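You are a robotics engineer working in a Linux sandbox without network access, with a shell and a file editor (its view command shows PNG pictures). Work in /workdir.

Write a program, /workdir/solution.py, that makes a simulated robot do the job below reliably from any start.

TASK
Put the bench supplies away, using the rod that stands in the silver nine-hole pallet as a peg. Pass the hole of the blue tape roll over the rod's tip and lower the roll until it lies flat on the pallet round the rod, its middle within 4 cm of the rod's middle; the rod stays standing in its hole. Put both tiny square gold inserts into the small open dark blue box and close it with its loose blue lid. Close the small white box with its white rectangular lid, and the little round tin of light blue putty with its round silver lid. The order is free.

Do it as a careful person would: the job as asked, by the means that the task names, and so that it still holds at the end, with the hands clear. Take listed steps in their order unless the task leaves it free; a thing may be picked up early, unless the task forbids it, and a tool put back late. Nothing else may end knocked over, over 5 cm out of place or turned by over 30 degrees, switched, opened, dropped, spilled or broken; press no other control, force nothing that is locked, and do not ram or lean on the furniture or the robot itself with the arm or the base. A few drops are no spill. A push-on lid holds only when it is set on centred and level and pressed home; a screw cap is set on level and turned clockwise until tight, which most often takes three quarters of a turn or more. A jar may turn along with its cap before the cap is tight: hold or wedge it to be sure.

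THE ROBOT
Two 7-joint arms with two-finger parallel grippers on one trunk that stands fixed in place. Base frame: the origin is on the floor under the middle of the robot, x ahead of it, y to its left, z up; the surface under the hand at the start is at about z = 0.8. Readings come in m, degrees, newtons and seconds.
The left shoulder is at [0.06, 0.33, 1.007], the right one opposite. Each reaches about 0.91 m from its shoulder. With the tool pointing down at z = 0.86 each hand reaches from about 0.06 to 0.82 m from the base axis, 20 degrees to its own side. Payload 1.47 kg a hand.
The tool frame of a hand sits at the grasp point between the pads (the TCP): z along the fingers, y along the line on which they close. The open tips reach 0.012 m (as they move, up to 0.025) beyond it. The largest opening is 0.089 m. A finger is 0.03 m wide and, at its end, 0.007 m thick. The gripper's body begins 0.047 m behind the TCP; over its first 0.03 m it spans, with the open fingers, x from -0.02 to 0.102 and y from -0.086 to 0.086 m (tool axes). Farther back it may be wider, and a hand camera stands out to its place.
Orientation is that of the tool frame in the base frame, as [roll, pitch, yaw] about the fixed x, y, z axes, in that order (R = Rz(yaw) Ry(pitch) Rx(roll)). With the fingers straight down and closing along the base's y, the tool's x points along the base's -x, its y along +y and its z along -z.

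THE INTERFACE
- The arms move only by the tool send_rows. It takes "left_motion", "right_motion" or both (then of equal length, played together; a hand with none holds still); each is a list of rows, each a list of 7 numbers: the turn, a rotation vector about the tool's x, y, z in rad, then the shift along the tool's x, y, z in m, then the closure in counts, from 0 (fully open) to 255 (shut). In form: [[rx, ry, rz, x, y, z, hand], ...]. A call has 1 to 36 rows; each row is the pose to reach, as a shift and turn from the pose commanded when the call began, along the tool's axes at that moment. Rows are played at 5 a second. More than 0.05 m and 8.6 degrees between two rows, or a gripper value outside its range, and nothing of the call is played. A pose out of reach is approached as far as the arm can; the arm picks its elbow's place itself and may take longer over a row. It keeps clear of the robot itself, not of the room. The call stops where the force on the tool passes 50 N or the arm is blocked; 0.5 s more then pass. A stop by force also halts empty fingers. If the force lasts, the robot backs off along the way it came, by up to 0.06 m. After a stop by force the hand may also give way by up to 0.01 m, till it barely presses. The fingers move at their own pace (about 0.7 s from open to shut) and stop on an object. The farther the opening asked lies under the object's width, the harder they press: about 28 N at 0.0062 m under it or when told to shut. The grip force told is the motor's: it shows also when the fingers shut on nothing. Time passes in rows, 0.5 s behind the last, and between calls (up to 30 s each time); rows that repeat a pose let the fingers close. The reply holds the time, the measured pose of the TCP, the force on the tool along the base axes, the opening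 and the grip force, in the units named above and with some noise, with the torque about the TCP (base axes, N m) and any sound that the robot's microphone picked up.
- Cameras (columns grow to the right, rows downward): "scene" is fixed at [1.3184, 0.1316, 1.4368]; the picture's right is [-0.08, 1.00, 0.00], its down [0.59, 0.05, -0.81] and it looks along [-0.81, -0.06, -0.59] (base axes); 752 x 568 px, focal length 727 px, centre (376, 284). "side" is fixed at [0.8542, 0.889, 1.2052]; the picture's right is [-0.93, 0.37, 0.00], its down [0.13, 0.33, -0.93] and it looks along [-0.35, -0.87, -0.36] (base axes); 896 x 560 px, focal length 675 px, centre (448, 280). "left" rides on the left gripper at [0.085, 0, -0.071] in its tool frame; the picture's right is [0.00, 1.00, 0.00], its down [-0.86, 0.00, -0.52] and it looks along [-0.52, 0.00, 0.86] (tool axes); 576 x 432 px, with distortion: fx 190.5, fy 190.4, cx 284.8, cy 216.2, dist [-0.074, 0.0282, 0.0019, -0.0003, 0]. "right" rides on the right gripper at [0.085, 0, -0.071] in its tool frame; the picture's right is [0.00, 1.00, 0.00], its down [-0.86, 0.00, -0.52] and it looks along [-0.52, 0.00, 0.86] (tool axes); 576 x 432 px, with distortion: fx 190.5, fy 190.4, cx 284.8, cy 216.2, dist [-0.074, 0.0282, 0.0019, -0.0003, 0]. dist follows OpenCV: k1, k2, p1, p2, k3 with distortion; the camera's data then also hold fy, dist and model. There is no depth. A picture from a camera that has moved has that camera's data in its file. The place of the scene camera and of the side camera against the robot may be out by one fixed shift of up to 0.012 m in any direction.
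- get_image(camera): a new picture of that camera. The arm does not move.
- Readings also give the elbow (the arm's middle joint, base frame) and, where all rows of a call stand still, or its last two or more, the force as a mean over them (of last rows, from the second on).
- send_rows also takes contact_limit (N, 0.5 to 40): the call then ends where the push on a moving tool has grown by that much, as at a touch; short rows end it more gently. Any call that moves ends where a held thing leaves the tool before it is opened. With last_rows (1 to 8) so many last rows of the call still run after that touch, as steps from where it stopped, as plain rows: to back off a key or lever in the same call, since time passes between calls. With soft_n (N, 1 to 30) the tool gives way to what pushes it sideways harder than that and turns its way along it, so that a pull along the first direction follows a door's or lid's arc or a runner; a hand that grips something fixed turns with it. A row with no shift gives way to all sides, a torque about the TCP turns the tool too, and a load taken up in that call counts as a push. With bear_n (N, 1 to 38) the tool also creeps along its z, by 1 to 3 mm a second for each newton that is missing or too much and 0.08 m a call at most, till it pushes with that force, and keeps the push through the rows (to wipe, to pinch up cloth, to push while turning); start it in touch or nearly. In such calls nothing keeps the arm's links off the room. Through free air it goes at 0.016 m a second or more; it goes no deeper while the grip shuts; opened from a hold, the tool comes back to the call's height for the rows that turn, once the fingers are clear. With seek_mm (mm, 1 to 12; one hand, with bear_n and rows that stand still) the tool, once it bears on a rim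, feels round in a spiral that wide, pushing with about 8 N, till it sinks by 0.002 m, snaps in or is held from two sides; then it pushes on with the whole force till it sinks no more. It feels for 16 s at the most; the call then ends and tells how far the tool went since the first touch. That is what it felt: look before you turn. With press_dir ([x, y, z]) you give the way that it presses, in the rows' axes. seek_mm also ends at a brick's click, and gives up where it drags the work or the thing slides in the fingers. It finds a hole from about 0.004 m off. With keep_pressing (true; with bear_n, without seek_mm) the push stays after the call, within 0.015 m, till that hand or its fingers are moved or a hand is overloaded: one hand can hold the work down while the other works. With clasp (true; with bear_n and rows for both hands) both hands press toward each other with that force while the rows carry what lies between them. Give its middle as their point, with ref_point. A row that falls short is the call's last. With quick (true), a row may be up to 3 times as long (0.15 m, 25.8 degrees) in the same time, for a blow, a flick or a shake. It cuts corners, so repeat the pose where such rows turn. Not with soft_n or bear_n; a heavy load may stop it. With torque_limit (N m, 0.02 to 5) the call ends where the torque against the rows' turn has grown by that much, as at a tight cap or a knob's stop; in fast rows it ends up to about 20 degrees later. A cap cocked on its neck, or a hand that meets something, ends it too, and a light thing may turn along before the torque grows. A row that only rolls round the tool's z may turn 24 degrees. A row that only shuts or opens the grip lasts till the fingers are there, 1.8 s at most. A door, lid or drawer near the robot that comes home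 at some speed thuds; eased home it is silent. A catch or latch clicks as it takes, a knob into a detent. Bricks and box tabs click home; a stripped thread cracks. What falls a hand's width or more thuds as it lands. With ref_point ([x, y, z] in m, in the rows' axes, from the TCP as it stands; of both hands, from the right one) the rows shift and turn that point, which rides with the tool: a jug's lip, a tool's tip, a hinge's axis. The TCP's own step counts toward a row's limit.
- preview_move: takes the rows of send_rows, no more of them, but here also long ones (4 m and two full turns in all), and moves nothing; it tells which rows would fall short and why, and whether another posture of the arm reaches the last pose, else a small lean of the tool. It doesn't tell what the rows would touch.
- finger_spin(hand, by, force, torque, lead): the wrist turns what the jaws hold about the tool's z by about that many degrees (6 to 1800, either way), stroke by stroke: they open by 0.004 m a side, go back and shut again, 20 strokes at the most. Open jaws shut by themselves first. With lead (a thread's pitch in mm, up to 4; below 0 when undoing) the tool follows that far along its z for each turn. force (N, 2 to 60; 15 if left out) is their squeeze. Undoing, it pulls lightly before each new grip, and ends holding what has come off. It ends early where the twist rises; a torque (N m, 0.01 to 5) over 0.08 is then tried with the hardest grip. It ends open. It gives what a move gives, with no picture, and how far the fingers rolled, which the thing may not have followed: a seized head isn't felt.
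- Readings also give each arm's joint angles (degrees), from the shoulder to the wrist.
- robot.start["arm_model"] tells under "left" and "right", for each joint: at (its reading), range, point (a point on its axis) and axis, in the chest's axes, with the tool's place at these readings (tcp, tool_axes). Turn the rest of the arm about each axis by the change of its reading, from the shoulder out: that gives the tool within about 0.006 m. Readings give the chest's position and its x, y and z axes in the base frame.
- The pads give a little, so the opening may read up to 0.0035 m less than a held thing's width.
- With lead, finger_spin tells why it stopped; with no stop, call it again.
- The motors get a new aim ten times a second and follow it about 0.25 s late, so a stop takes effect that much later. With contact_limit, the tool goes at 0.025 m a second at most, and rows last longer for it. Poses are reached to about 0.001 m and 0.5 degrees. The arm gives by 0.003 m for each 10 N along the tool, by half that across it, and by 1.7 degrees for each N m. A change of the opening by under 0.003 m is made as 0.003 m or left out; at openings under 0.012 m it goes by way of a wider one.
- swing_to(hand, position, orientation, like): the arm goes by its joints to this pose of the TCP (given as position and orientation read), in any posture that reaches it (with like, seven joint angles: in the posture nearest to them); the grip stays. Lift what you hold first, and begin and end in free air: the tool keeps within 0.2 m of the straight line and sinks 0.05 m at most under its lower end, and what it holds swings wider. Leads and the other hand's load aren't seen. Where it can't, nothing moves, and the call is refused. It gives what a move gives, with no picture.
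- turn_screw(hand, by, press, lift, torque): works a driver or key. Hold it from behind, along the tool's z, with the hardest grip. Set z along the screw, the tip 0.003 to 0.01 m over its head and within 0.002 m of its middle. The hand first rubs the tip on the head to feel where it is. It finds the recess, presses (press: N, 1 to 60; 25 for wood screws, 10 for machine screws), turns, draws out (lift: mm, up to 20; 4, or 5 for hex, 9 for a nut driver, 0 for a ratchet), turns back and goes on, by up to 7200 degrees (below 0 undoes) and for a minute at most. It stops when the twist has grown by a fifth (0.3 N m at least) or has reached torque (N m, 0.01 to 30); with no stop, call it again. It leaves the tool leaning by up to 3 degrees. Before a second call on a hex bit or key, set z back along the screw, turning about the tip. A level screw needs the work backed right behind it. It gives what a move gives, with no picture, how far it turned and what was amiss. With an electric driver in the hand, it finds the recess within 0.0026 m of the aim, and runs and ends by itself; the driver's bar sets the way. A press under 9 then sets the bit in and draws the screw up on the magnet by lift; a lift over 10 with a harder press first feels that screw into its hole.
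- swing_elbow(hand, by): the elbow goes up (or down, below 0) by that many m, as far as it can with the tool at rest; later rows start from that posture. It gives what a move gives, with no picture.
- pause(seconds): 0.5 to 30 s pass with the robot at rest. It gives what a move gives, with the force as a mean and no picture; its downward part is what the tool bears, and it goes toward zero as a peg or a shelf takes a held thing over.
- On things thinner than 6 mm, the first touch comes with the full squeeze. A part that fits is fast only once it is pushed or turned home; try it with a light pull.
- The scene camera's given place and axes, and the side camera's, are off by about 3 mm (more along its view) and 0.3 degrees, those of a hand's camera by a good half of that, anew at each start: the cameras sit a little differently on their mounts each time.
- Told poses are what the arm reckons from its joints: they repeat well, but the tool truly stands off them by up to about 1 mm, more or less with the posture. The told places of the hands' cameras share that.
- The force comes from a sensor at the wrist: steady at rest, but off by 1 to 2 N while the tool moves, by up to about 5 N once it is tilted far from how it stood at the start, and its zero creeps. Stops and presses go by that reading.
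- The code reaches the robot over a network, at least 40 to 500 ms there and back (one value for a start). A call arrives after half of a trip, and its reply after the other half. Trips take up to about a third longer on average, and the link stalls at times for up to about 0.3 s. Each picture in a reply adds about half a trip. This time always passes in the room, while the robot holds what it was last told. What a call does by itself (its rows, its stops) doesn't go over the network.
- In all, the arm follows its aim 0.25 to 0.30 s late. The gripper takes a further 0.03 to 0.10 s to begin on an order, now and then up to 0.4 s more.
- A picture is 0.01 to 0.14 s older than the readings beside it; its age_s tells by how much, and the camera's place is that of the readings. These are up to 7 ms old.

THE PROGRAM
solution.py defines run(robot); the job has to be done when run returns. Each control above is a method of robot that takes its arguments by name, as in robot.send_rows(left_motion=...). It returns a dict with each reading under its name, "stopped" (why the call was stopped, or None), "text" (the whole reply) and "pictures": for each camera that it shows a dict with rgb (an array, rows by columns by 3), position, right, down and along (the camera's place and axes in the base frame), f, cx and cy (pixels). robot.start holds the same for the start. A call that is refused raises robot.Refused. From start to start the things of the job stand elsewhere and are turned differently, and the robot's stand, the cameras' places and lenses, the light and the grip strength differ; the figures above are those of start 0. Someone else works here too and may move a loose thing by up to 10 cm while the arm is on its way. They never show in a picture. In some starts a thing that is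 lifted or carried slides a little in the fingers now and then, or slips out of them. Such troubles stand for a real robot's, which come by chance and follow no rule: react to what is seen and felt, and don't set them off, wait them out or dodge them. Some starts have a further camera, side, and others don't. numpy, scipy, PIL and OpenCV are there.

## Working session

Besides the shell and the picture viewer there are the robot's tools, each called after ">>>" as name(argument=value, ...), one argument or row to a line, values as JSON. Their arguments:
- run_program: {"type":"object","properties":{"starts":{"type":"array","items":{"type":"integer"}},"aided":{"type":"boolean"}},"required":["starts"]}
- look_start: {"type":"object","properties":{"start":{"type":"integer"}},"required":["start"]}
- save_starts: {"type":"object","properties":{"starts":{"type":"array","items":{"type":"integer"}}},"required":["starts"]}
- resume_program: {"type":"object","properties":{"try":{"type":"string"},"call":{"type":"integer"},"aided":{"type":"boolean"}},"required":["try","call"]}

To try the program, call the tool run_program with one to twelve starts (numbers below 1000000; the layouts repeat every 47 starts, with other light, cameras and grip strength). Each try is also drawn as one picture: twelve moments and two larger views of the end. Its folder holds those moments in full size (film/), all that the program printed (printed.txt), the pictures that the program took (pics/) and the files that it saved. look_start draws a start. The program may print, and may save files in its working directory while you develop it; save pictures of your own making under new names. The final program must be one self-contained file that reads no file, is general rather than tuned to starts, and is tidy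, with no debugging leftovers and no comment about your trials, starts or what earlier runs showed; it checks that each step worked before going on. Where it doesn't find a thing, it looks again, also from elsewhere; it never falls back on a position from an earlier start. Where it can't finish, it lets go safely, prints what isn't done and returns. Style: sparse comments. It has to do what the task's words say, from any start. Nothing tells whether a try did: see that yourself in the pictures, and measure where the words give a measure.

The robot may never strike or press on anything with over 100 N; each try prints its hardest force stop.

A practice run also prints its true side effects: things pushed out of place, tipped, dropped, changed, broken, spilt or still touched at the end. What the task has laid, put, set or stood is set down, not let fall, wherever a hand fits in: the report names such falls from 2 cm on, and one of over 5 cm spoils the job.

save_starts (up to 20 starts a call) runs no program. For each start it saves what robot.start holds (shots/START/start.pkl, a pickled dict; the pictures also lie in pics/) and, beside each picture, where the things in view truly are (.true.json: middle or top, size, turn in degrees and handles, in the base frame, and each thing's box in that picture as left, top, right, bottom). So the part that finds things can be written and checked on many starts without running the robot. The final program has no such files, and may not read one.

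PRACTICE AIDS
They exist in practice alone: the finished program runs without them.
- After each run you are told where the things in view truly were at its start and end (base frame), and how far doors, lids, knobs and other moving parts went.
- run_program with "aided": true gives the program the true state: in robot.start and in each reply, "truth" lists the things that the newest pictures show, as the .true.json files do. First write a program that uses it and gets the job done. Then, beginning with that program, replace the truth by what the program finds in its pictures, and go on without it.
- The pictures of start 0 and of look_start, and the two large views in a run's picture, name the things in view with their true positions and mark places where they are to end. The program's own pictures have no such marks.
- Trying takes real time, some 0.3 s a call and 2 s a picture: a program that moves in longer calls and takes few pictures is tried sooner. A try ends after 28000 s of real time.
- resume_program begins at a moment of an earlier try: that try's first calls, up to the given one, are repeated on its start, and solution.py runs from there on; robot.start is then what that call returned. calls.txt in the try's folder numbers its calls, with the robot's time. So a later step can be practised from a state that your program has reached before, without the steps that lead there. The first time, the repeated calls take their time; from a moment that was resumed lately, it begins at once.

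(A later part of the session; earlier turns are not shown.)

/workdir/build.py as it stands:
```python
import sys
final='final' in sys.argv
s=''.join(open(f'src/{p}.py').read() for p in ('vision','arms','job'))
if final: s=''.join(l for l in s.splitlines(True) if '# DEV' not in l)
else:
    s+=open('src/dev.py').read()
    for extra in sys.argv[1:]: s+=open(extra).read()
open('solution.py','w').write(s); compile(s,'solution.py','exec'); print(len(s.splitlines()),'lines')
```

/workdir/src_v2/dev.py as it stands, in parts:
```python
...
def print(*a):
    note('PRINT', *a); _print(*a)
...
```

View /workdir/v/a.png

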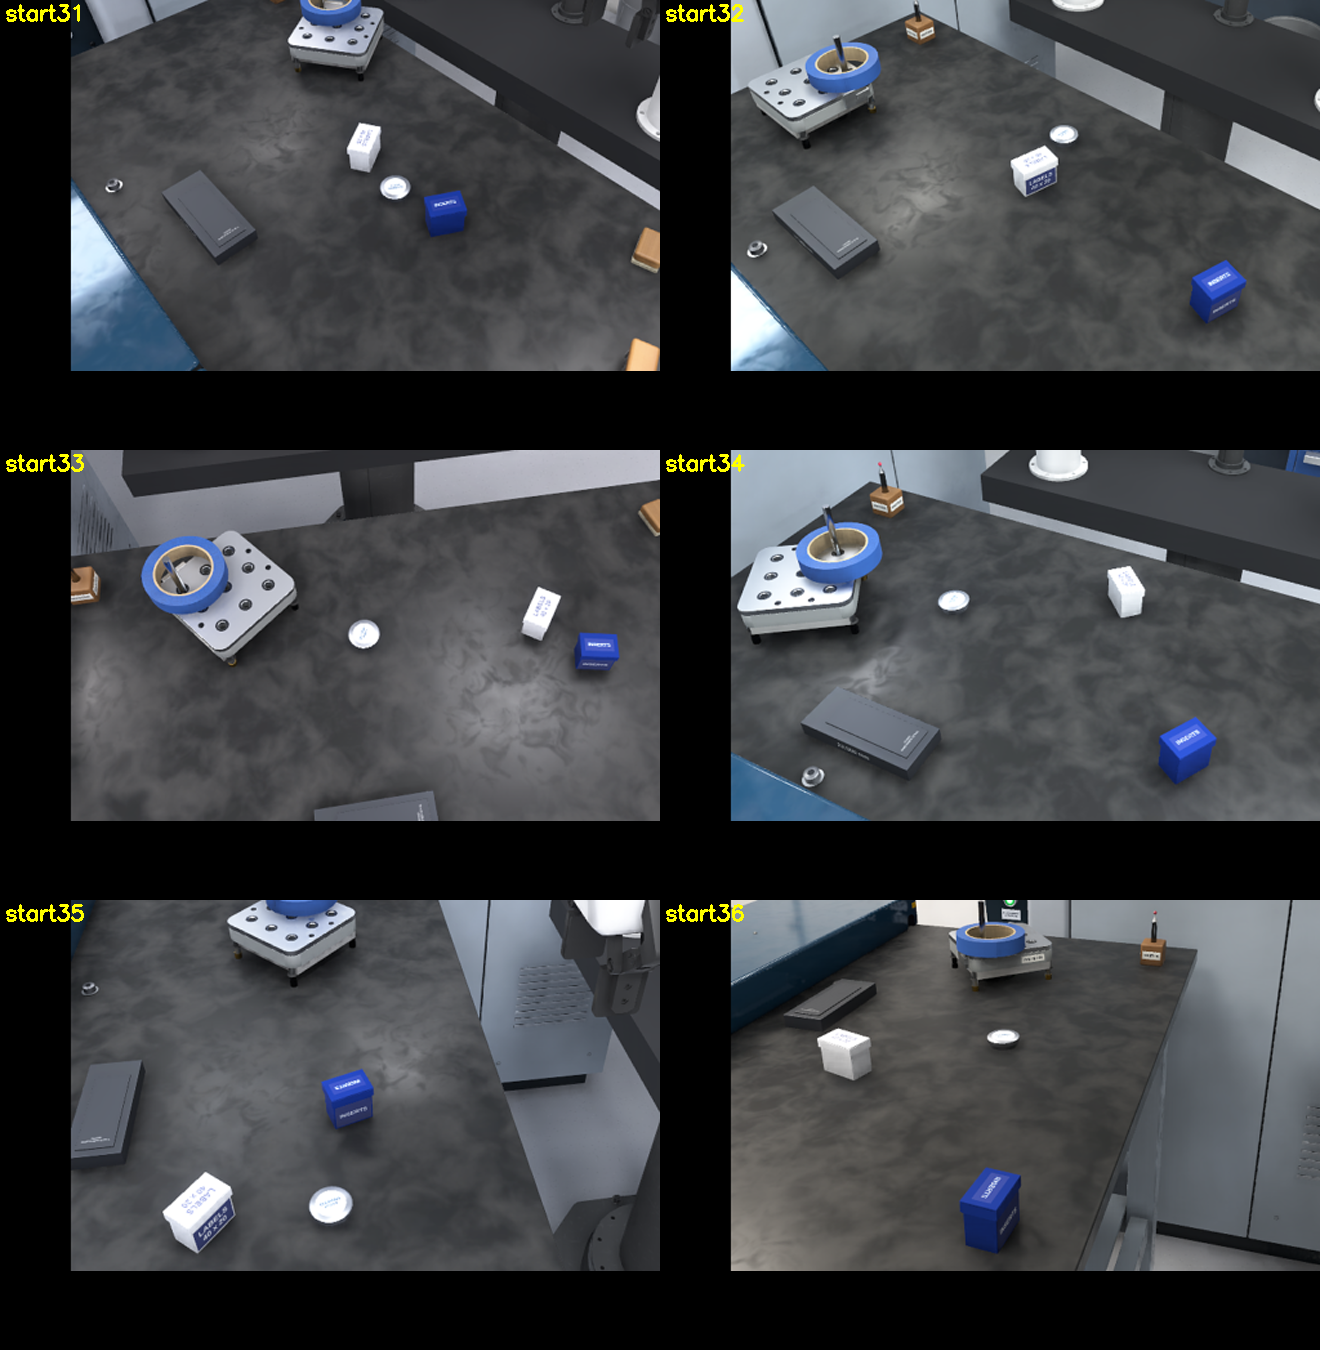

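>>> run_program(
  starts=[37,38,39,40,41,42,43,44,45,46],
  aided=false,
)

```text
start 37: the program ran to its end; ended at 392 s after 248 calls; force stops 0; side effects: none; picture: runs/030_start37/film.png
truly, at the start (base frame, m): masking tape middle [0.646, 0.042, 0.812], turned -84.0 degrees; aluminium rod pallet middle [0.524, -0.252, 0.833], turned -75.0 degrees; square carbide insert middle [0.719, 0.221, 0.802], turned 133.0 degrees; insert box middle [0.614, 0.297, 0.823], turned -83.0 degrees; square carbide insert middle [0.779, -0.031, 0.802], turned 169.0 degrees; label box middle [0.551, 0.063, 0.822], turned 12.0 degrees; putty tin middle [0.385, -0.247, 0.806], turned 116.0 degrees; carbide rod blank middle [0.474, -0.227, 0.894], turned -75.0 degrees; insert box lid middle [0.451, 0.18, 0.806], turned 180.0 degrees; label box lid middle [0.451, 0.05, 0.806], turned 180.0 degrees; putty tin lid middle [0.451, -0.08, 0.803], turned 180.0 degrees; felt oiling block middle [0.44, 0.45, 0.812], turned -165.0 degrees; ruby tipped master pin middle [0.43, -0.43, 0.852], turned 180.0 degrees; master pin stand middle [0.43, -0.43, 0.82], turned 180.0 degrees; rubber stamp middle [0.45, 0.6, 0.839], turned -100.0 degrees
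truly, at the end (base frame, m): masking tape middle [0.47, -0.244, 0.877], turned -24.0 degrees; aluminium rod pallet middle [0.524, -0.252, 0.833], turned -75.0 degrees; square carbide insert middle [0.608, 0.301, 0.807], turned -16.0 degrees; insert box middle [0.613, 0.297, 0.823], turned -84.0 degrees; square carbide insert middle [0.6, 0.288, 0.804], turned 2.0 degrees; label box middle [0.552, 0.063, 0.822], turned 12.0 degrees; putty tin middle [0.386, -0.246, 0.806], turned 115.0 degrees; carbide rod blank middle [0.474, -0.227, 0.894], turned -75.0 degrees; ruby tipped master pin middle [0.43, -0.43, 0.852], turned 180.0 degrees; master pin stand middle [0.43, -0.43, 0.82], turned 180.0 degrees; putty tin lid middle [0.386, -0.246, 0.81], turned 175.0 degrees; machine hatch door middle [0.44, -0.596, 1.366], slid to 0.0 (shut 0.0, open 0.37); felt oiling block middle [0.44, 0.45, 0.812], turned -165.0 degrees; insert box lid middle [0.613, 0.297, 0.843], turned -84.0 degrees; rubber stamp middle [0.45, 0.6, 0.839], turned -100.0 degrees; label box lid middle [0.552, 0.063, 0.84], turned -168.0 degrees
truly, parts that move: machine hatch door slides from 0 (shut) to 370 (open) mm: 0 at the start, 0 to 0 on the way, 0 at the end; chuck jaw slides from 0 (shut) to 3 (open) mm: -0 at the start, -0 to -0 on the way, -0 at the end; measuring spindle turns from 0 (shut) to 360 (open) degrees: 0 at the start, 0 to 0 on the way, 0 at the end; station power selector turns from 0 (shut) to 60 (open) degrees: 60 at the start, 60 to 60 on the way, 60 at the end; ink pad lid turns from 0 (shut) to 180 (open) degrees: 180 at the start, 180 to 180 on the way, 180 at the end
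All is put away.

start 38: the program ran to its end; ended at 296 s after 186 calls; force stops 0; side effects: none; picture: runs/030_start38/film.png
truly, at the start (base frame, m): masking tape middle [0.788, -0.25, 0.812], turned 78.0 degrees; aluminium rod pallet middle [0.457, -0.328, 0.833], turned 66.0 degrees; square carbide insert middle [0.688, 0.003, 0.802], turned -105.0 degrees; insert box middle [0.677, 0.267, 0.823], turned 100.0 degrees; square carbide insert middle [0.493, 0.216, 0.802], turned 4.0 degrees; label box middle [0.579, -0.017, 0.822], turned 108.0 degrees; putty tin middle [0.671, -0.237, 0.806], turned 107.0 degrees; ruby tipped master pin middle [0.43, -0.48, 0.852], turned 180.0 degrees; master pin stand middle [0.43, -0.48, 0.82], turned 180.0 degrees; insert box lid middle [0.42, 0.172, 0.806], turned 180.0 degrees; carbide rod blank middle [0.481, -0.379, 0.894], turned 66.0 degrees; label box lid middle [0.42, 0.042, 0.806], turned 180.0 degrees; chuck jaw middle [0.4, -0.807, 1.145], slid to -0.0 (shut 0.0, open 0.003); felt oiling block middle [0.44, 0.4, 0.812], turned -165.0 degrees; measuring spindle middle [0.4, -0.82, 1.124], turned to 0.0 degrees (shut 0.0, open 360.0); machine hatch door middle [0.44, -0.646, 1.366], slid to 0.0 (shut 0.0, open 0.37)
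truly, at the end (base frame, m): masking tape middle [0.468, -0.372, 0.877], turned 60.0 degrees; aluminium rod pallet middle [0.457, -0.328, 0.833], turned 66.0 degrees; square carbide insert middle [0.677, 0.263, 0.804], turned -128.0 degrees; insert box middle [0.678, 0.267, 0.823], turned 100.0 degrees; square carbide insert middle [0.676, 0.268, 0.809], turned -16.0 degrees; label box middle [0.579, -0.017, 0.822], turned 108.0 degrees; putty tin middle [0.672, -0.236, 0.806], turned 105.0 degrees; carbide rod blank middle [0.481, -0.379, 0.894], turned 66.0 degrees; ruby tipped master pin middle [0.43, -0.48, 0.852], turned 180.0 degrees; felt oiling block middle [0.44, 0.4, 0.812], turned -165.0 degrees; master pin stand middle [0.43, -0.48, 0.82], turned 180.0 degrees; rubber stamp middle [0.45, 0.55, 0.839], turned -100.0 degrees; machine hatch door middle [0.44, -0.646, 1.366], slid to 0.0 (shut 0.0, open 0.37); insert box lid middle [0.678, 0.267, 0.843], turned -80.0 degrees; bench brush middle [0.667, 0.497, 0.822], turned -160.0 degrees; putty tin lid middle [0.672, -0.236, 0.81], turned 138.0 degrees
truly, parts that move: chuck jaw slides from 0 (shut) to 3 (open) mm: -0 at the start, -0 to -0 on the way, -0 at the end; measuring spindle turns from 0 (shut) to 360 (open) degrees: 0 at the start, 0 to 0 on the way, 0 at the end; machine hatch door slides from 0 (shut) to 370 (open) mm: 0 at the start, 0 to 0 on the way, 0 at the end; station power selector turns from 0 (shut) to 60 (open) degrees: 60 at the start, 60 to 60 on the way, 60 at the end; demag button slides from 0 (shut) to 4 (open) mm: -0 at the start, -0 to -0 on the way, -0 at the end; demagnetiser lid turns from 0 (shut) to 105 (open) degrees: -0 at the start, -0 to -0 on the way, -0 at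 the end
All is put away.

start 39: the program ran to its end; ended at 340 s after 183 calls; force stops 0; side effects: none; picture: runs/030_start39/film.png
truly, at the start (base frame, m): masking tape middle [0.42, -0.069, 0.812], turned -119.0 degrees; aluminium rod pallet middle [0.669, -0.206, 0.833], turned -47.0 degrees; square carbide insert middle [0.726, 0.311, 0.802], turned -144.0 degrees; insert box middle [0.453, 0.277, 0.823], turned -57.0 degrees; square carbide insert middle [0.639, 0.319, 0.802], turned 61.0 degrees; label box middle [0.536, 0.276, 0.822], turned -104.0 degrees; putty tin middle [0.43, 0.137, 0.806], turned -46.0 degrees; felt oiling block middle [0.39, 0.45, 0.812], turned -165.0 degrees; insert box lid middle [0.37, 0.37, 0.806], turned 180.0 degrees; putty tin lid middle [0.37, 0.11, 0.803], turned 180.0 degrees; rubber stamp middle [0.4, 0.6, 0.839], turned -100.0 degrees; carbide rod blank middle [0.613, -0.207, 0.894], turned -47.0 degrees; bench brush middle [0.617, 0.547, 0.822], turned -160.0 degrees; label box lid middle [0.37, 0.24, 0.806], turned 180.0 degrees
truly, at the end (base frame, m): masking tape middle [0.62, -0.192, 0.877], turned -137.0 degrees; aluminium rod pallet middle [0.669, -0.206, 0.833], turned -47.0 degrees; square carbide insert middle [0.45, 0.277, 0.804], turned 180.0 degrees; insert box middle [0.454, 0.277, 0.823], turned -57.0 degrees; square carbide insert middle [0.44, 0.276, 0.808], turned 92.0 degrees; label box middle [0.534, 0.277, 0.822], turned -107.0 degrees; putty tin middle [0.432, 0.136, 0.806], turned -47.0 degrees; insert box lid middle [0.454, 0.277, 0.843], turned 123.0 degrees; ruby tipped master pin middle [0.38, -0.43, 0.852], turned 180.0 degrees; label box lid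 middle [0.534, 0.277, 0.84], turned -107.0 degrees; carbide rod blank middle [0.613, -0.207, 0.894], turned -47.0 degrees; master pin stand middle [0.38, -0.43, 0.82], turned 180.0 degrees; felt oiling block middle [0.39, 0.45, 0.812], turned -165.0 degrees; machine hatch door middle [0.39, -0.596, 1.366], slid to 0.0 (shut 0.0, open 0.37); putty tin lid middle [0.432, 0.136, 0.81], turned 176.0 degrees; bench brush middle [0.617, 0.547, 0.822], turned -160.0 degrees
truly, parts that move: machine hatch door slides from 0 (shut) to 370 (open) mm: 0 at the start, 0 to 0 on the way, 0 at the end; demagnetiser lid turns from 0 (shut) to 105 (open) degrees: -0 at the start, -0 to -0 on the way, -0 at the end; station power selector turns from 0 (shut) to 60 (open) degrees: 60 at the start, 60 to 60 on the way, 60 at the end; reset button slides from 0 (shut) to 4 (open) mm: -0 at the start, -0 to -0 on the way, -0 at the end; demag button slides from 0 (shut) to 4 (open) mm: -0 at the start, -0 to -0 on the way, -0 at the end; stop button slides from 0 (shut) to 4 (open) mm: -0 at the start, -0 to -0 on the way, -0 at the end; measuring spindle turns from 0 (shut) to 360 (open) degrees: 0 at the start, 0 to 0 on the way, 0 at the end
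All is put away.

start 40: the program ran to its end; ended at 358 s after 187 calls; force stops 0; side effects: none; picture: runs/030_start40/film.png
truly, at the start (base frame, m): masking tape middle [0.714, 0.006, 0.812], turned 14.0 degrees; aluminium rod pallet middle [0.573, -0.17, 0.833], turned -9.0 degrees; square carbide insert middle [0.683, 0.319, 0.802], turned -50.0 degrees; insert box middle [0.651, 0.186, 0.823], turned 171.0 degrees; square carbide insert middle [0.582, 0.33, 0.802], turned 132.0 degrees; label box middle [0.504, 0.036, 0.822], turned -163.0 degrees; putty tin middle [0.42, -0.193, 0.806], turned 130.0 degrees; insert box lid middle [0.42, 0.279, 0.806], turned -180.0 degrees; felt oiling block middle [0.44, 0.5, 0.812], turned -165.0 degrees; carbide rod blank middle [0.529, -0.205, 0.894], turned -9.0 degrees; label box lid middle [0.42, 0.149, 0.806], turned -180.0 degrees; putty tin lid middle [0.42, 0.019, 0.803], turned 180.0 degrees; bench brush middle [0.667, 0.597, 0.822], turned -160.0 degrees; rubber stamp middle [0.45, 0.65, 0.839], turned -100.0 degrees; ruby tipped master pin middle [0.43, -0.38, 0.852], turned -180.0 degrees; master pin stand middle [0.43, -0.38, 0.82], turned -180.0 degrees
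truly, at the end (base frame, m): masking tape middle [0.525, -0.188, 0.877], turned -5.0 degrees; aluminium rod pallet middle [0.573, -0.17, 0.833], turned -9.0 degrees; square carbide insert middle [0.65, 0.19, 0.804], turned -98.0 degrees; insert box middle [0.649, 0.19, 0.823], turned 170.0 degrees; square carbide insert middle [0.642, 0.193, 0.808], turned 82.0 degrees; label box middle [0.506, 0.035, 0.822], turned -164.0 degrees; putty tin middle [0.421, -0.192, 0.806], turned 129.0 degrees; carbide rod blank middle [0.529, -0.205, 0.894], turned -9.0 degrees; ruby tipped master pin middle [0.43, -0.38, 0.852], turned -180.0 degrees; machine hatch door middle [0.44, -0.545, 1.366], slid to 0.0 (shut 0.0, open 0.37); master pin stand middle [0.43, -0.38, 0.82], turned -180.0 degrees; putty tin lid middle [0.421, -0.192, 0.81], turned 157.0 degrees; felt oiling block middle [0.44, 0.5, 0.812], turned -165.0 degrees; measuring spindle middle [0.4, -0.72, 1.124], turned to 0.0 degrees (shut 0.0, open 360.0); insert box lid middle [0.649, 0.19, 0.843], turned 170.0 degrees; label box lid middle [0.506, 0.035, 0.84], turned -164.0 degrees
truly, parts that move: machine hatch door slides from 0 (shut) to 370 (open) mm: 0 at the start, 0 to 0 on the way, 0 at the end; measuring spindle turns from 0 (shut) to 360 (open) degrees: 0 at the start, 0 to 0 on the way, 0 at the end; spare key turns from 0 (shut) to 360 (open) degrees: 0 at the start, 0 to 0 on the way, 0 at the end; station power selector turns from 0 (shut) to 60 (open) degrees: 60 at the start, 60 to 60 on the way, 60 at the end
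All is put away.

start 41: the program ran to its end; ended at 372 s after 183 calls; force stops 0; side effects: none; picture: runs/030_start41/film.png
truly, at the start (base frame, m): masking tape middle [0.74, 0.15, 0.812], turned -135.0 degrees; aluminium rod pallet middle [0.665, -0.118, 0.833], turned 155.0 degrees; square carbide insert middle [0.748, 0.29, 0.802], turned 8.0 degrees; insert box middle [0.581, 0.213, 0.823], turned -60.0 degrees; square carbide insert middle [0.66, 0.271, 0.802], turned -132.0 degrees; label box middle [0.486, 0.312, 0.822], turned 98.0 degrees; putty tin middle [0.601, 0.101, 0.806], turned 163.0 degrees; felt oiling block middle [0.49, 0.5, 0.812], turned -165.0 degrees; insert box lid middle [0.47, 0.383, 0.806], turned 180.0 degrees; carbide rod blank middle [0.717, -0.095, 0.894], turned 155.0 degrees; putty tin lid middle [0.47, 0.123, 0.803], turned 180.0 degrees; label box lid middle [0.47, 0.253, 0.806], turned 180.0 degrees; rubber stamp middle [0.5, 0.65, 0.839], turned -100.0 degrees; bench brush middle [0.717, 0.597, 0.822], turned -160.0 degrees
truly, at the end (base frame, m): masking tape middle [0.704, -0.091, 0.877], turned -157.0 degrees; aluminium rod pallet middle [0.665, -0.118, 0.833], turned 155.0 degrees; square carbide insert middle [0.576, 0.211, 0.804], turned -31.0 degrees; insert box middle [0.582, 0.212, 0.823], turned -59.0 degrees; square carbide insert middle [0.578, 0.215, 0.809], turned -89.0 degrees; label box middle [0.486, 0.312, 0.822], turned 98.0 degrees; putty tin middle [0.605, 0.101, 0.806], turned 170.0 degrees; ruby tipped master pin middle [0.48, -0.38, 0.852], turned 180.0 degrees; label box lid middle [0.486, 0.312, 0.84], turned -82.0 degrees; machine hatch door middle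 [0.49, -0.546, 1.366], slid to 0.0 (shut 0.0, open 0.37); master pin stand middle [0.48, -0.38, 0.82], turned 180.0 degrees; insert box lid middle [0.582, 0.212, 0.843], turned 121.0 degrees; felt oiling block middle [0.49, 0.5, 0.812], turned -165.0 degrees; chuck jaw middle [0.45, -0.707, 1.145], slid to -0.0 (shut 0.0, open 0.003); measuring spindle middle [0.45, -0.72, 1.124], turned to 0.0 degrees (shut 0.0, open 360.0); putty tin lid middle [0.605, 0.101, 0.81], turned 177.0 degrees
truly, parts that move: machine hatch door slides from 0 (shut) to 370 (open) mm: 0 at the start, 0 to 0 on the way, 0 at the end; chuck jaw slides from 0 (shut) to 3 (open) mm: -0 at the start, -0 to -0 on the way, -0 at the end; measuring spindle turns from 0 (shut) to 360 (open) degrees: 0 at the start, 0 to 0 on the way, 0 at the end
All is put away.

start 42: the program ran to its end; ended at 386 s after 213 calls; force stops 0; side effects: none; picture: runs/030_start42/film.png
truly, at the start (base frame, m): masking tape middle [0.61, -0.113, 0.812], turned 76.0 degrees; aluminium rod pallet middle [0.558, -0.38, 0.833], turned -37.0 degrees; square carbide insert middle [0.404, 0.029, 0.802], turned -64.0 degrees; insert box middle [0.474, -0.039, 0.823], turned 36.0 degrees; square carbide insert middle [0.709, 0.172, 0.802], turned 102.0 degrees; label box middle [0.387, 0.179, 0.822], turned 121.0 degrees; putty tin middle [0.344, -0.33, 0.806], turned -164.0 degrees; putty tin lid middle [0.37, -0.161, 0.803], turned 180.0 degrees; insert box lid middle [0.37, 0.099, 0.806], turned -180.0 degrees; label box lid middle [0.37, -0.031, 0.806], turned -180.0 degrees; carbide rod blank middle [0.503, -0.391, 0.894], turned -37.0 degrees; ruby tipped master pin middle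 [0.38, -0.48, 0.852], turned -180.0 degrees; master pin stand middle [0.38, -0.48, 0.82], turned -180.0 degrees; felt oiling block middle [0.39, 0.4, 0.812], turned -165.0 degrees
truly, at the end (base frame, m): masking tape middle [0.509, -0.374, 0.877], turned -1.0 degrees; aluminium rod pallet middle [0.558, -0.38, 0.833], turned -38.0 degrees; square carbide insert middle [0.483, -0.032, 0.808], turned -53.0 degrees; insert box middle [0.475, -0.039, 0.823], turned 36.0 degrees; square carbide insert middle [0.476, -0.04, 0.804], turned 120.0 degrees; label box middle [0.378, 0.184, 0.822], turned 120.0 degrees; putty tin middle [0.345, -0.329, 0.806], turned -163.0 degrees; carbide rod blank middle [0.503, -0.391, 0.894], turned -38.0 degrees; ruby tipped master pin middle [0.38, -0.48, 0.852], turned -180.0 degrees; label box lid middle [0.378, 0.184, 0.84], turned 120.0 degrees; felt oiling block middle [0.39, 0.4, 0.812], turned -165.0 degrees; putty tin lid middle [0.345, -0.329, 0.81], turned -136.0 degrees; master pin stand middle [0.38, -0.48, 0.82], turned -180.0 degrees; machine hatch door middle [0.39, -0.645, 1.366], slid to 0.0 (shut 0.0, open 0.37); bench brush middle [0.617, 0.497, 0.822], turned -160.0 degrees; insert box lid middle [0.475, -0.039, 0.843], turned -144.0 degrees
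truly, parts that move: machine hatch door slides from 0 (shut) to 370 (open) mm: 0 at the start, 0 to 0 on the way, 0 at the end; demagnetiser lid turns from 0 (shut) to 105 (open) degrees: -0 at the start, -0 to -0 on the way, -0 at the end
All is put away.

start 43: the program ran to its end; ended at 379 s after 191 calls; force stops 0; side effects: none; picture: runs/030_start43/film.png
truly, at the start (base frame, m): masking tape middle [0.565, -0.074, 0.812], turned -137.0 degrees; aluminium rod pallet middle [0.699, -0.365, 0.833], turned -78.0 degrees; square carbide insert middle [0.691, 0.189, 0.802], turned 9.0 degrees; insert box middle [0.579, 0.181, 0.823], turned 8.0 degrees; square carbide insert middle [0.513, 0.262, 0.802], turned 171.0 degrees; label box middle [0.568, 0.087, 0.822], turned 151.0 degrees; putty tin middle [0.494, -0.193, 0.806], turned -56.0 degrees; insert box lid middle [0.37, 0.125, 0.806], turned 180.0 degrees; label box lid middle [0.37, -0.005, 0.806], turned 180.0 degrees; putty tin lid middle [0.37, -0.135, 0.803], turned 180.0 degrees; felt oiling block middle [0.39, 0.45, 0.812], turned -165.0 degrees; ruby tipped master pin middle [0.38, -0.43, 0.852], turned 180.0 degrees; carbide rod blank middle [0.65, -0.337, 0.894], turned -78.0 degrees
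truly, at the end (base frame, m): masking tape middle [0.645, -0.355, 0.877], turned -177.0 degrees; aluminium rod pallet middle [0.699, -0.365, 0.833], turned -78.0 degrees; square carbide insert middle [0.572, 0.174, 0.804], turned -173.0 degrees; insert box middle [0.578, 0.179, 0.823], turned 9.0 degrees; square carbide insert middle [0.566, 0.191, 0.808], turned -84.0 degrees; label box middle [0.569, 0.087, 0.822], turned 152.0 degrees; putty tin middle [0.494, -0.193, 0.806], turned -57.0 degrees; ruby tipped master pin middle [0.38, -0.43, 0.852], turned 180.0 degrees; carbide rod blank middle [0.65, -0.337, 0.894], turned -78.0 degrees; master pin stand middle [0.38, -0.43, 0.82], turned 180.0 degrees; felt oiling block middle [0.39, 0.45, 0.812], turned -165.0 degrees; machine hatch door middle [0.39, -0.596, 1.366], slid to 0.0 (shut 0.0, open 0.37); putty tin lid middle [0.494, -0.193, 0.81], turned 157.0 degrees; insert box lid middle [0.578, 0.179, 0.843], turned -171.0 degrees; label box lid middle [0.569, 0.087, 0.84], turned 152.0 degrees; chuck jaw middle [0.35, -0.757, 1.145], slid to -0.0 (shut 0.0, open 0.003)
truly, parts that move: machine hatch door slides from 0 (shut) to 370 (open) mm: 0 at the start, 0 to 0 on the way, 0 at the end; chuck jaw slides from 0 (shut) to 3 (open) mm: -0 at the start, -0 to -0 on the way, -0 at the end; spare key turns from 0 (shut) to 360 (open) degrees: 0 at the start, 0 to 0 on the way, 0 at the end; log-in key turns from 0 (shut) to 90 (open) degrees: 90 at the start, 90 to 90 on the way, 90 at the end; demagnetiser lid turns from 0 (shut) to 105 (open) degrees: -0 at the start, -0 to -0 on the way, -0 at the end; station power selector turns from 0 (shut) to 60 (open) degrees: 60 at the start, 60 to 60 on the way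, 60 at the end; reset button slides from 0 (shut) to 4 (open) mm: -0 at the start, -0 to -0 on the way, -0 at the end; demag button slides from 0 (shut) to 4 (open) mm: -0 at the start, -0 to -0 on the way, -0 at the end
All is put away.

start 44: the program ran to its end; ended at 776 s after 439 calls; force stops 0; side effects: pressed on gauge with the arm or base; picture: runs/030_start44/film.png
truly, at the start (base frame, m): masking tape middle [0.754, -0.165, 0.812], turned 134.0 degrees; aluminium rod pallet middle [0.48, -0.207, 0.833], turned -29.0 degrees; square carbide insert middle [0.499, 0.139, 0.802], turned -109.0 degrees; insert box middle [0.681, 0.242, 0.823], turned 19.0 degrees; square carbide insert middle [0.605, 0.207, 0.802], turned -60.0 degrees; label box middle [0.511, 0.061, 0.822], turned -74.0 degrees; putty tin middle [0.51, -0.002, 0.806], turned -20.0 degrees; carbide rod blank middle [0.427, -0.225, 0.894], turned -29.0 degrees; insert box lid middle [0.42, 0.298, 0.806], turned -180.0 degrees; label box lid middle [0.42, 0.168, 0.806], turned -180.0 degrees; putty tin lid middle [0.42, 0.038, 0.803], turned 180.0 degrees; ruby tipped master pin middle [0.43, -0.38, 0.852], turned -180.0 degrees; master pin stand middle [0.43, -0.38, 0.82], turned -180.0 degrees; felt oiling block middle [0.44, 0.5, 0.812], turned -165.0 degrees
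truly, at the end (base frame, m): masking tape middle [0.627, -0.047, 0.812], turned 127.0 degrees; aluminium rod pallet middle [0.48, -0.207, 0.833], turned -29.0 degrees; insert box middle [0.681, 0.239, 0.823], turned 20.0 degrees; label box middle [0.513, 0.06, 0.822], turned -74.0 degrees; putty tin middle [0.509, -0.004, 0.806], turned -17.0 degrees; carbide rod blank middle [0.427, -0.225, 0.894], turned -29.0 degrees; ruby tipped master pin middle [0.43, -0.38, 0.852], turned -180.0 degrees; machine hatch door middle [0.44, -0.545, 1.366], slid to 0.0 (shut 0.0, open 0.37); master pin stand middle [0.43, -0.38, 0.82], turned -180.0 degrees; felt oiling block middle [0.44, 0.5, 0.812], turned -165.0 degrees; measuring spindle middle [0.4, -0.72, 1.124], turned to 0.0 degrees (shut 0.0, open 360.0); insert box lid middle [0.681, 0.239, 0.843], turned -160.0 degrees; label box lid middle [0.513, 0.06, 0.84], turned 106.0 degrees
truly, parts that move: machine hatch door slides from 0 (shut) to 370 (open) mm: 0 at the start, 0 to 0 on the way, 0 at the end; measuring spindle turns from 0 (shut) to 360 (open) degrees: 0 at the start, 0 to 0 on the way, 0 at the end; spare key turns from 0 (shut) to 360 (open) degrees: 0 at the start, 0 to 0 on the way, 0 at the end; station power selector turns from 0 (shut) to 60 (open) degrees: 60 at the start, 60 to 60 on the way, 60 at the end
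tape roll: the right arm did not get there
tape roll: the right arm did not get there
tape roll: something is in the way at the tape roll
tape roll: the right arm did not get there
tape roll: the right arm did not get there
tape roll: the right arm did not get there
tape roll: the right arm did not get there
tape roll: the right arm did not get there
tape roll: the right arm did not get there
tape roll: the right arm did not get there
tape roll: the right arm did not get there
tape roll: the right arm did not get there
Not done: tape roll

start 45: the program ran to its end; ended at 341 s after 192 calls; force stops 0; side effects: none; picture: runs/030_start45/film.png
truly, at the start (base frame, m): masking tape middle [0.731, 0.025, 0.812], turned 128.0 degrees; aluminium rod pallet middle [0.87, -0.215, 0.833], turned -18.0 degrees; square carbide insert middle [0.845, 0.197, 0.802], turned 108.0 degrees; insert box middle [0.634, 0.194, 0.823], turned 6.0 degrees; square carbide insert middle [0.693, 0.281, 0.802], turned 176.0 degrees; label box middle [0.502, -0.042, 0.822], turned 165.0 degrees; putty tin middle [0.459, -0.171, 0.806], turned 133.0 degrees; insert box lid middle [0.47, 0.308, 0.806], turned 180.0 degrees; label box lid middle [0.47, 0.178, 0.806], turned 180.0 degrees; felt oiling block middle [0.49, 0.4, 0.812], turned -165.0 degrees; putty tin lid middle [0.47, 0.048, 0.803], turned 180.0 degrees; rubber stamp middle [0.5, 0.55, 0.839], turned -100.0 degrees
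truly, at the end (base frame, m): masking tape middle [0.819, -0.225, 0.877], turned 88.0 degrees; aluminium rod pallet middle [0.87, -0.215, 0.833], turned -18.0 degrees; square carbide insert middle [0.634, 0.195, 0.804], turned 129.0 degrees; insert box middle [0.636, 0.193, 0.823], turned 4.0 degrees; square carbide insert middle [0.642, 0.207, 0.808], turned 59.0 degrees; label box middle [0.503, -0.044, 0.822], turned 165.0 degrees; putty tin middle [0.461, -0.167, 0.806], turned 132.0 degrees; ruby tipped master pin middle [0.48, -0.48, 0.852], turned 180.0 degrees; felt oiling block middle [0.49, 0.4, 0.812], turned -165.0 degrees; master pin stand middle [0.48, -0.48, 0.82], turned 180.0 degrees; putty tin lid middle [0.461, -0.167, 0.81], turned 139.0 degrees; insert box lid middle [0.636, 0.193, 0.843], turned -176.0 degrees; rubber stamp middle [0.5, 0.55, 0.839], turned -100.0 degrees; machine hatch door middle [0.49, -0.646, 1.366], slid to 0.0 (shut 0.0, open 0.37); label box lid middle [0.503, -0.044, 0.84], turned 165.0 degrees; bench brush middle [0.717, 0.497, 0.822], turned -160.0 degrees
truly, parts that move: machine hatch door slides from 0 (shut) to 370 (open) mm: 0 at the start, 0 to 0 on the way, 0 at the end; station power selector turns from 0 (shut) to 60 (open) degrees: 60 at the start, 60 to 60 on the way, 60 at the end; ink pad lid turns from 0 (shut) to 180 (open) degrees: 180 at the start, 180 to 180 on the way, 180 at the end; demagnetiser lid turns from 0 (shut) to 105 (open) degrees: -0 at the start, -0 to -0 on the way, -0 at the end
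All is put away.

start 46: the program ran to its end; ended at 412 s after 272 calls; force stops 0; side effects: none; picture: runs/030_start46/film.png
truly, at the start (base frame, m): masking tape middle [0.659, -0.006, 0.812], turned -84.0 degrees; aluminium rod pallet middle [0.479, -0.225, 0.833], turned -115.0 degrees; square carbide insert middle [0.524, 0.276, 0.802], turned -125.0 degrees; insert box middle [0.512, 0.07, 0.823], turned -81.0 degrees; square carbide insert middle [0.757, 0.192, 0.802], turned 46.0 degrees; label box middle [0.589, 0.211, 0.822], turned 141.0 degrees; putty tin middle [0.419, 0.02, 0.806], turned -113.0 degrees; carbide rod blank middle [0.457, -0.173, 0.894], turned -115.0 degrees; putty tin lid middle [0.37, 0.001, 0.803], turned 180.0 degrees; label box lid middle [0.37, 0.131, 0.806], turned 180.0 degrees; insert box lid middle [0.37, 0.261, 0.806], turned 180.0 degrees; ruby tipped master pin middle [0.38, -0.38, 0.852], turned 180.0 degrees; master pin stand middle [0.38, -0.38, 0.82], turned 180.0 degrees
truly, at the end (base frame, m): masking tape middle [0.452, -0.187, 0.877], turned -65.0 degrees; aluminium rod pallet middle [0.479, -0.225, 0.833], turned -115.0 degrees; square carbide insert middle [0.495, 0.076, 0.804], turned -85.0 degrees; insert box middle [0.508, 0.071, 0.823], turned -81.0 degrees; square carbide insert middle [0.508, 0.079, 0.804], turned 99.0 degrees; label box middle [0.59, 0.21, 0.822], turned 141.0 degrees; putty tin middle [0.42, 0.02, 0.806], turned -115.0 degrees; carbide rod blank middle [0.457, -0.173, 0.894], turned -115.0 degrees; ruby tipped master pin middle [0.38, -0.38, 0.852], turned 180.0 degrees; machine hatch door middle [0.39, -0.546, 1.366], slid to 0.0 (shut 0.0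, open 0.37); master pin stand middle [0.38, -0.38, 0.82], turned 180.0 degrees; label box lid middle [0.59, 0.21, 0.84], turned 141.0 degrees; felt oiling block middle [0.39, 0.5, 0.812], turned -165.0 degrees; insert box lid middle [0.508, 0.071, 0.843], turned 99.0 degrees
truly, parts that move: machine hatch door slides from 0 (shut) to 370 (open) mm: 0 at the start, 0 to 0 on the way, 0 at the end; station power selector turns from 0 (shut) to 60 (open) degrees: 60 at the start, 60 to 60 on the way, 60 at the end; reset button slides from 0 (shut) to 4 (open) mm: -0 at the start, -0 to -0 on the way, -0 at the end; demag button slides from 0 (shut) to 4 (open) mm: -0 at the start, -0 to -0 on the way, -0 at the end; ink pad lid turns from 0 (shut) to 180 (open) degrees: 180 at the start, 180 to 180 on the way, 180 at the end
first insert: the first insert is not between the fingers
All is put away.
```

View /workdir/runs/030_start44/film.png

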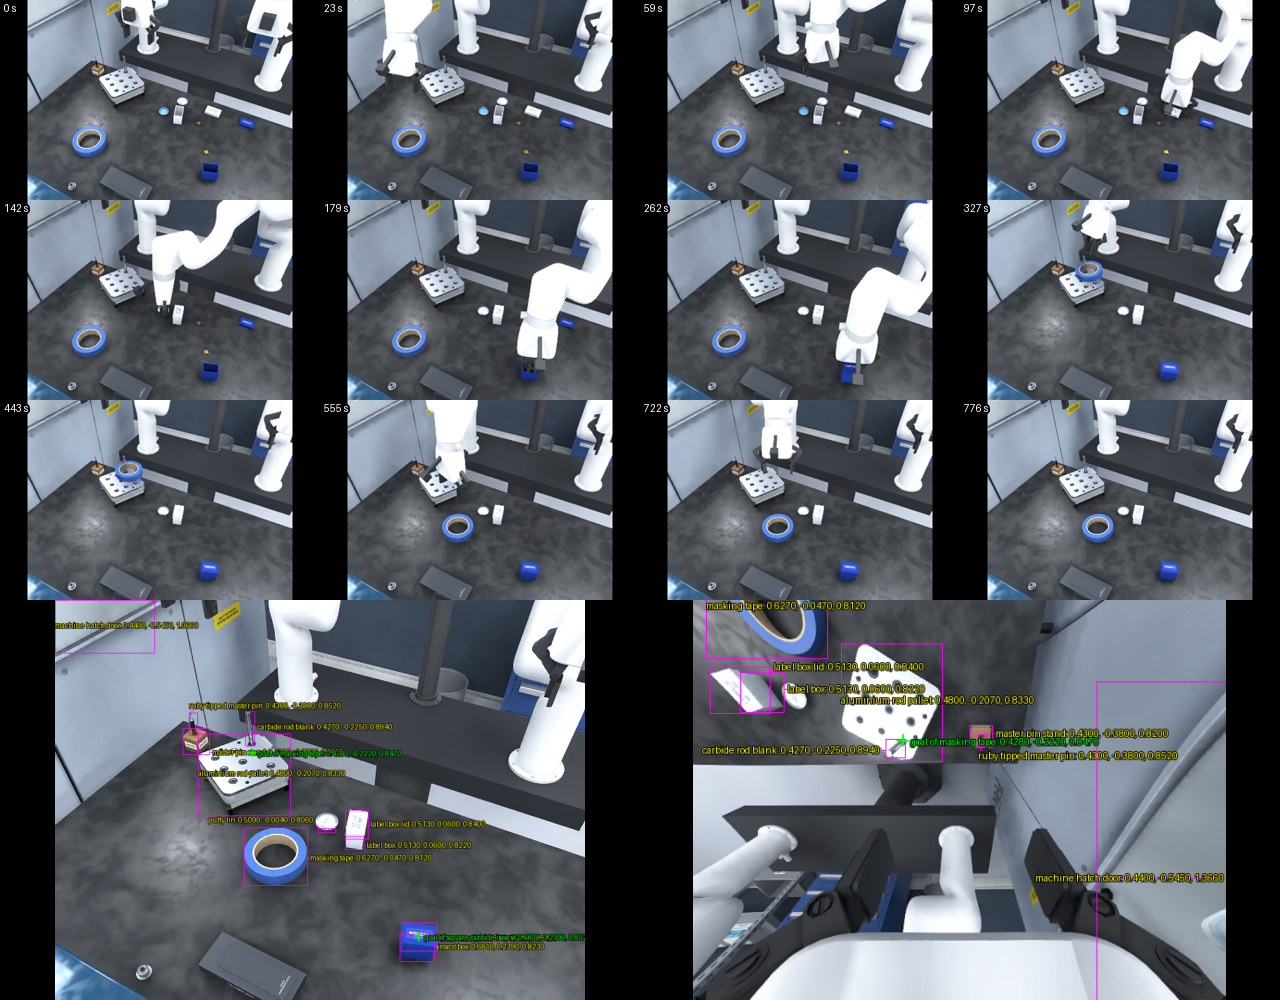

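```bash
cd /workdir
python3 build.py; grep -v "send_rows$\|pause$\|get_image$" runs/030_start44/calls.txt | cut -c1-170 | head -50
```

```text
1718 lines
1 3.8 s swing_to
2 7.5 s swing_to
25 41.1 s swing_to
153 278.4 s swing_to
180 329.3 s swing_elbow
184 336.0 s swing_to
200 360.6 s swing_to
220 396.7 s swing_to
246 442.9 s swing_to
253 457.9 s swing_to
293 532.8 s swing_elbow
311 562.8 s swing_elbow
329 593.2 s swing_elbow
347 622.0 s swing_elbow
365 651.3 s swing_elbow
383 681.0 s swing_elbow
401 710.8 s swing_elbow
419 740.7 s swing_elbow
437 770.5 s swing_elbow
439 776.0 s swing_to
```

>>> run_program(
  starts=[44],
  aided=true,
)

```text
start 44: the program ran to its end; ended at 707 s after 392 calls; force stops 0; side effects: none; picture: runs/031_start44/film.png
truly, at the start (base frame, m): masking tape middle [0.754, -0.165, 0.812], turned 134.0 degrees; aluminium rod pallet middle [0.48, -0.207, 0.833], turned -29.0 degrees; square carbide insert middle [0.499, 0.139, 0.802], turned -109.0 degrees; insert box middle [0.681, 0.242, 0.823], turned 19.0 degrees; square carbide insert middle [0.605, 0.207, 0.802], turned -60.0 degrees; label box middle [0.511, 0.061, 0.822], turned -74.0 degrees; putty tin middle [0.51, -0.002, 0.806], turned -20.0 degrees; carbide rod blank middle [0.427, -0.225, 0.894], turned -29.0 degrees; insert box lid middle [0.42, 0.298, 0.806], turned -180.0 degrees; label box lid middle [0.42, 0.168, 0.806], turned -180.0 degrees; putty tin lid middle [0.42, 0.038, 0.803], turned 180.0 degrees; ruby tipped master pin middle [0.43, -0.38, 0.852], turned -180.0 degrees; master pin stand middle [0.43, -0.38, 0.82], turned -180.0 degrees; felt oiling block middle [0.44, 0.5, 0.812], turned -165.0 degrees
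truly, at the end (base frame, m): masking tape middle [0.428, -0.207, 0.877], turned 75.0 degrees; aluminium rod pallet middle [0.48, -0.207, 0.833], turned -30.0 degrees; insert box middle [0.681, 0.236, 0.823], turned 19.0 degrees; label box middle [0.509, 0.058, 0.822], turned -73.0 degrees; putty tin middle [0.51, -0.005, 0.806], turned -20.0 degrees; carbide rod blank middle [0.427, -0.225, 0.894], turned -30.0 degrees; ruby tipped master pin middle [0.43, -0.38, 0.852], turned -180.0 degrees; machine hatch door middle [0.44, -0.545, 1.366], slid to 0.0 (shut 0.0, open 0.37); master pin stand middle [0.43, -0.38, 0.82], turned -180.0 degrees; felt oiling block middle [0.44, 0.5, 0.812], turned -165.0 degrees; measuring spindle middle [0.4, -0.72, 1.124], turned to 0.0 degrees (shut 0.0, open 360.0); insert box lid middle [0.681, 0.236, 0.843], turned -161.0 degrees; label box lid middle [0.509, 0.058, 0.84], turned 107.0 degrees; rubber stamp middle [0.45, 0.65, 0.839], turned -100.0 degrees
truly, parts that move: machine hatch door slides from 0 (shut) to 370 (open) mm: 0 at the start, 0 to 0 on the way, 0 at the end; measuring spindle turns from 0 (shut) to 360 (open) degrees: 0 at the start, 0 to 0 on the way, 0 at the end; spare key turns from 0 (shut) to 360 (open) degrees: 0 at the start, 0 to 0 on the way, 0 at the end; station power selector turns from 0 (shut) to 60 (open) degrees: 60 at the start, 60 to 60 on the way, 60 at the end
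tin lid: the tin lid is not shut
tape roll: the right arm did not get there
tape roll: the right arm did not get there
tape roll: no hand gets at the tape roll
tape roll: no hand gets at the tape roll
tape roll: no hand gets at the tape roll
tape roll: no hand gets at the tape roll
tape roll: no hand gets at the tape roll
tape roll: no hand gets at the tape roll
tape roll: no hand gets at the tape roll
tape roll: no hand gets at the tape roll
tape roll: no hand gets at the tape roll
tape roll: no hand gets at the tape roll
Not done: tape roll
```

```bash
cd /workdir && awk '($1>=70 && $1<=110) || ($1>=170 && $1<=250)' runs/031_start44/notes.txt | grep -v "gap\|close\|err load" | cut -c1-200; python3 - <<'E'
import pickle,numpy as np,re
A=pickle.load(open('runs/031_start44/all.pkl','rb'))
n0=[int(l.split()[0]) for l in open('runs/031_start44/notes.txt') if 'did not get there' in l]
for n,r in A:
    if any(k-5<=n<=k+3 for k in n0): print(n,np.round(r['right_position'],3),np.round(r['right_orientation']),np.round(r['right_joint angles']),np.round(r['right_elbow'],2))
st=pickle.load(open('shots/0/start.pkl','rb'))
print([j['range'] for j in st['arm_model']['right']['joints']] if 'joints' in st['arm_model']['right'] else st['arm_model']['right'])
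E
```

```text
 74 144.0 place putty tin [.5101 -.0021 .8349 -60.0 -.0234] held [-.0006 .0002 .0207] .7361
 77 150.9 lid sunk .0020
 77 150.9 lid sunk .0020
 81 157.3 lid sunk .0057
 90 178.1 touch top tin lid 20 .0037
 90 178.1 press home .0037 False
 91 179.5 PRINT tin lid: the tin lid is not shut
104 195.8 refound tin lid [.5119 -.0045 .8134] 7 .7487
108 208.9 touch top tin lid 20 .0036
110 211.9 press home .0036 True
171 304.4 place blue box [.6811 .2421 .8719 19.4 -.0120] held [-.0008 -.0002 .0189] 1.000
174 310.5 lid sunk .0007
175 320.0   >> send_rows {'bear_n': 14, 'seek_mm': 3} d bears again, or is held from two sides {'the left went': [-0.0017, -0.0056, -0.0096]}
178 323.8 DONE blue lid
183 333.4    contrast .9659 .4486
186 337.8    contrast .6586 .3861
186 337.8 rod pallet 0.75 4mm; tape roll 1.00 0mm; white lid 0.86 2mm; tin lid 0.97 1mm; blue lid 1.00 2mm; rod 0.00 2mm MISSING
189 344.6 grasp tape roll right [.7340 -.1232 .8339 20.0 24.0] .0208 [-.0043 .0455 .0216]
194 354.6    touch .0001
199 362.9 place pallet [.4522 -.1674 .8984 -40.0 24.0] held [-.0017 .0451 .0222] .8093
202 372.1 tape -.0005 pallet .7743
205 378.0   >> send_rows {} s blocked (forearm on something outside) {'the right forearm leant on something, up to 40 N': ''}
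205 378.0 PRINT tape roll: the right arm did not get there
206 379.2 elbow [-.0954 -.0877 .2680]
207 380.4   >> swing_elbow {}  {'right hand out of reach, approached as far as the arm can': 'row 1'}
208 382.6   >> send_rows {} s blocked (forearm on something outside) {'the right forearm leant on something, up to 32 N': ''}
208 382.6 PRINT tape roll: the right arm did not get there
209 383.8 elbow [-.1259 -.0725 .2599]
210 385.1   >> swing_elbow {}  {'right hand out of reach, approached as far as the arm can': 'row 1'}
246 438.3 MISSING at first tape roll
200 [ 0.452 -0.168  0.99 ] [-180.  -24.  -40.] [ 58. -16. -23. 132. -34.  61.  92.] [ 0.06 -0.37  1.3 ]
201 [ 0.452 -0.168  0.913] [180. -24. -40.] [ 56. -10. -24. 139. -37.  48.  97.] [ 0.08 -0.34  1.3 ]
202 [ 0.452 -0.168  0.898] [-180.  -24.  -40.] [ 55.  -8. -24. 140. -38.  46.  98.] [ 0.08 -0.34  1.3 ]
203 [ 0.452 -0.168  0.898] [180. -24. -40.] [ 55.  -8. -24. 140. -38.  46.  98.] [ 0.08 -0.34  1.3 ]
204 [ 0.451 -0.168  0.929] [-180.  -24.  -40.] [ 55. -11. -22. 138. -36.  51.  96.] [ 0.07 -0.35  1.3 ]
205 [ 0.416 -0.195  0.988] [179. -22. -11.] [ 54. -34. -24. 146. -36.  54.  63.] [ 0.01 -0.44  1.28]
206 [ 0.416 -0.194  1.003] [-180.  -22.  -11.] [ 54. -35. -23. 145. -35.  56.  61.] [ 0.   -0.45  1.27]
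207 [ 0.416 -0.194  1.003] [-180.  -22.  -11.] [ 45. -33. -16. 146. -29.  53.  57.] [-0.01 -0.42  1.28]
208 [ 0.402 -0.206  0.981] [180. -21.  -0.] [ 43. -37. -17. 152. -28.  48.  44.] [-0.03 -0.44  1.27]
209 [ 0.401 -0.206  0.996] [-180.  -21.   -0.] [ 43. -39. -17. 150. -27.  51.  43.] [-0.03 -0.44  1.27]
210 [ 0.402 -0.206  0.996] [-180.  -21.   -0.] [ 29. -37.  -5. 151. -16.  48.  34.] [-0.06 -0.4   1.27]
211 [ 0.41  -0.267  1.08 ] [180. -11.   0.] [ 29. -34. -13. 131. -11.  72.  20.] [-0.04 -0.4   1.28]
{'at': [27.82, 7.95, 12.19, 90.32, -1.67, 81.93, -139.84], 'range': [[-175.0, 175.0], [-116.0, 118.0], [-175.0, 175.0], [-3.0, 181.0], [-175.0, 175.0], [-95.0, 178.0], [-175.0, 175.0]], 'point': [[0.06, -0.33, 0.0], [0.06, -0.33, 0.0], [0.0959, -0.3111, 0.2902], [0.1356, -0.2775, 0.2831], [0.4046, -0.0537, 0.3116], [0.4046, -0.0537, 0.3116], [0.4627, -0.0047, 0.2146]], 'axis': [[0.0, 0.0, 1.0], [-0.4668, 0.8844, 0.0], [0.1224, 0.0646, 0.9904], [-0.6412, 0.7668, 0.0292], [0.7568, 0.6383, -0.1407], [-0.6447, 0.7645, 0.0004], [-0.0005, 0.0001, -1.0]], 'slides': [False, False, False, False, False, False, False], 'tcp': [0.4626, -0.0046, 0.0648], 'tool_axes': [[-1.0, 0.0003, 0.0005], [0.0003, 1.0, 0.0001], [-0.0005, 0.0001, -1.0]]}
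```

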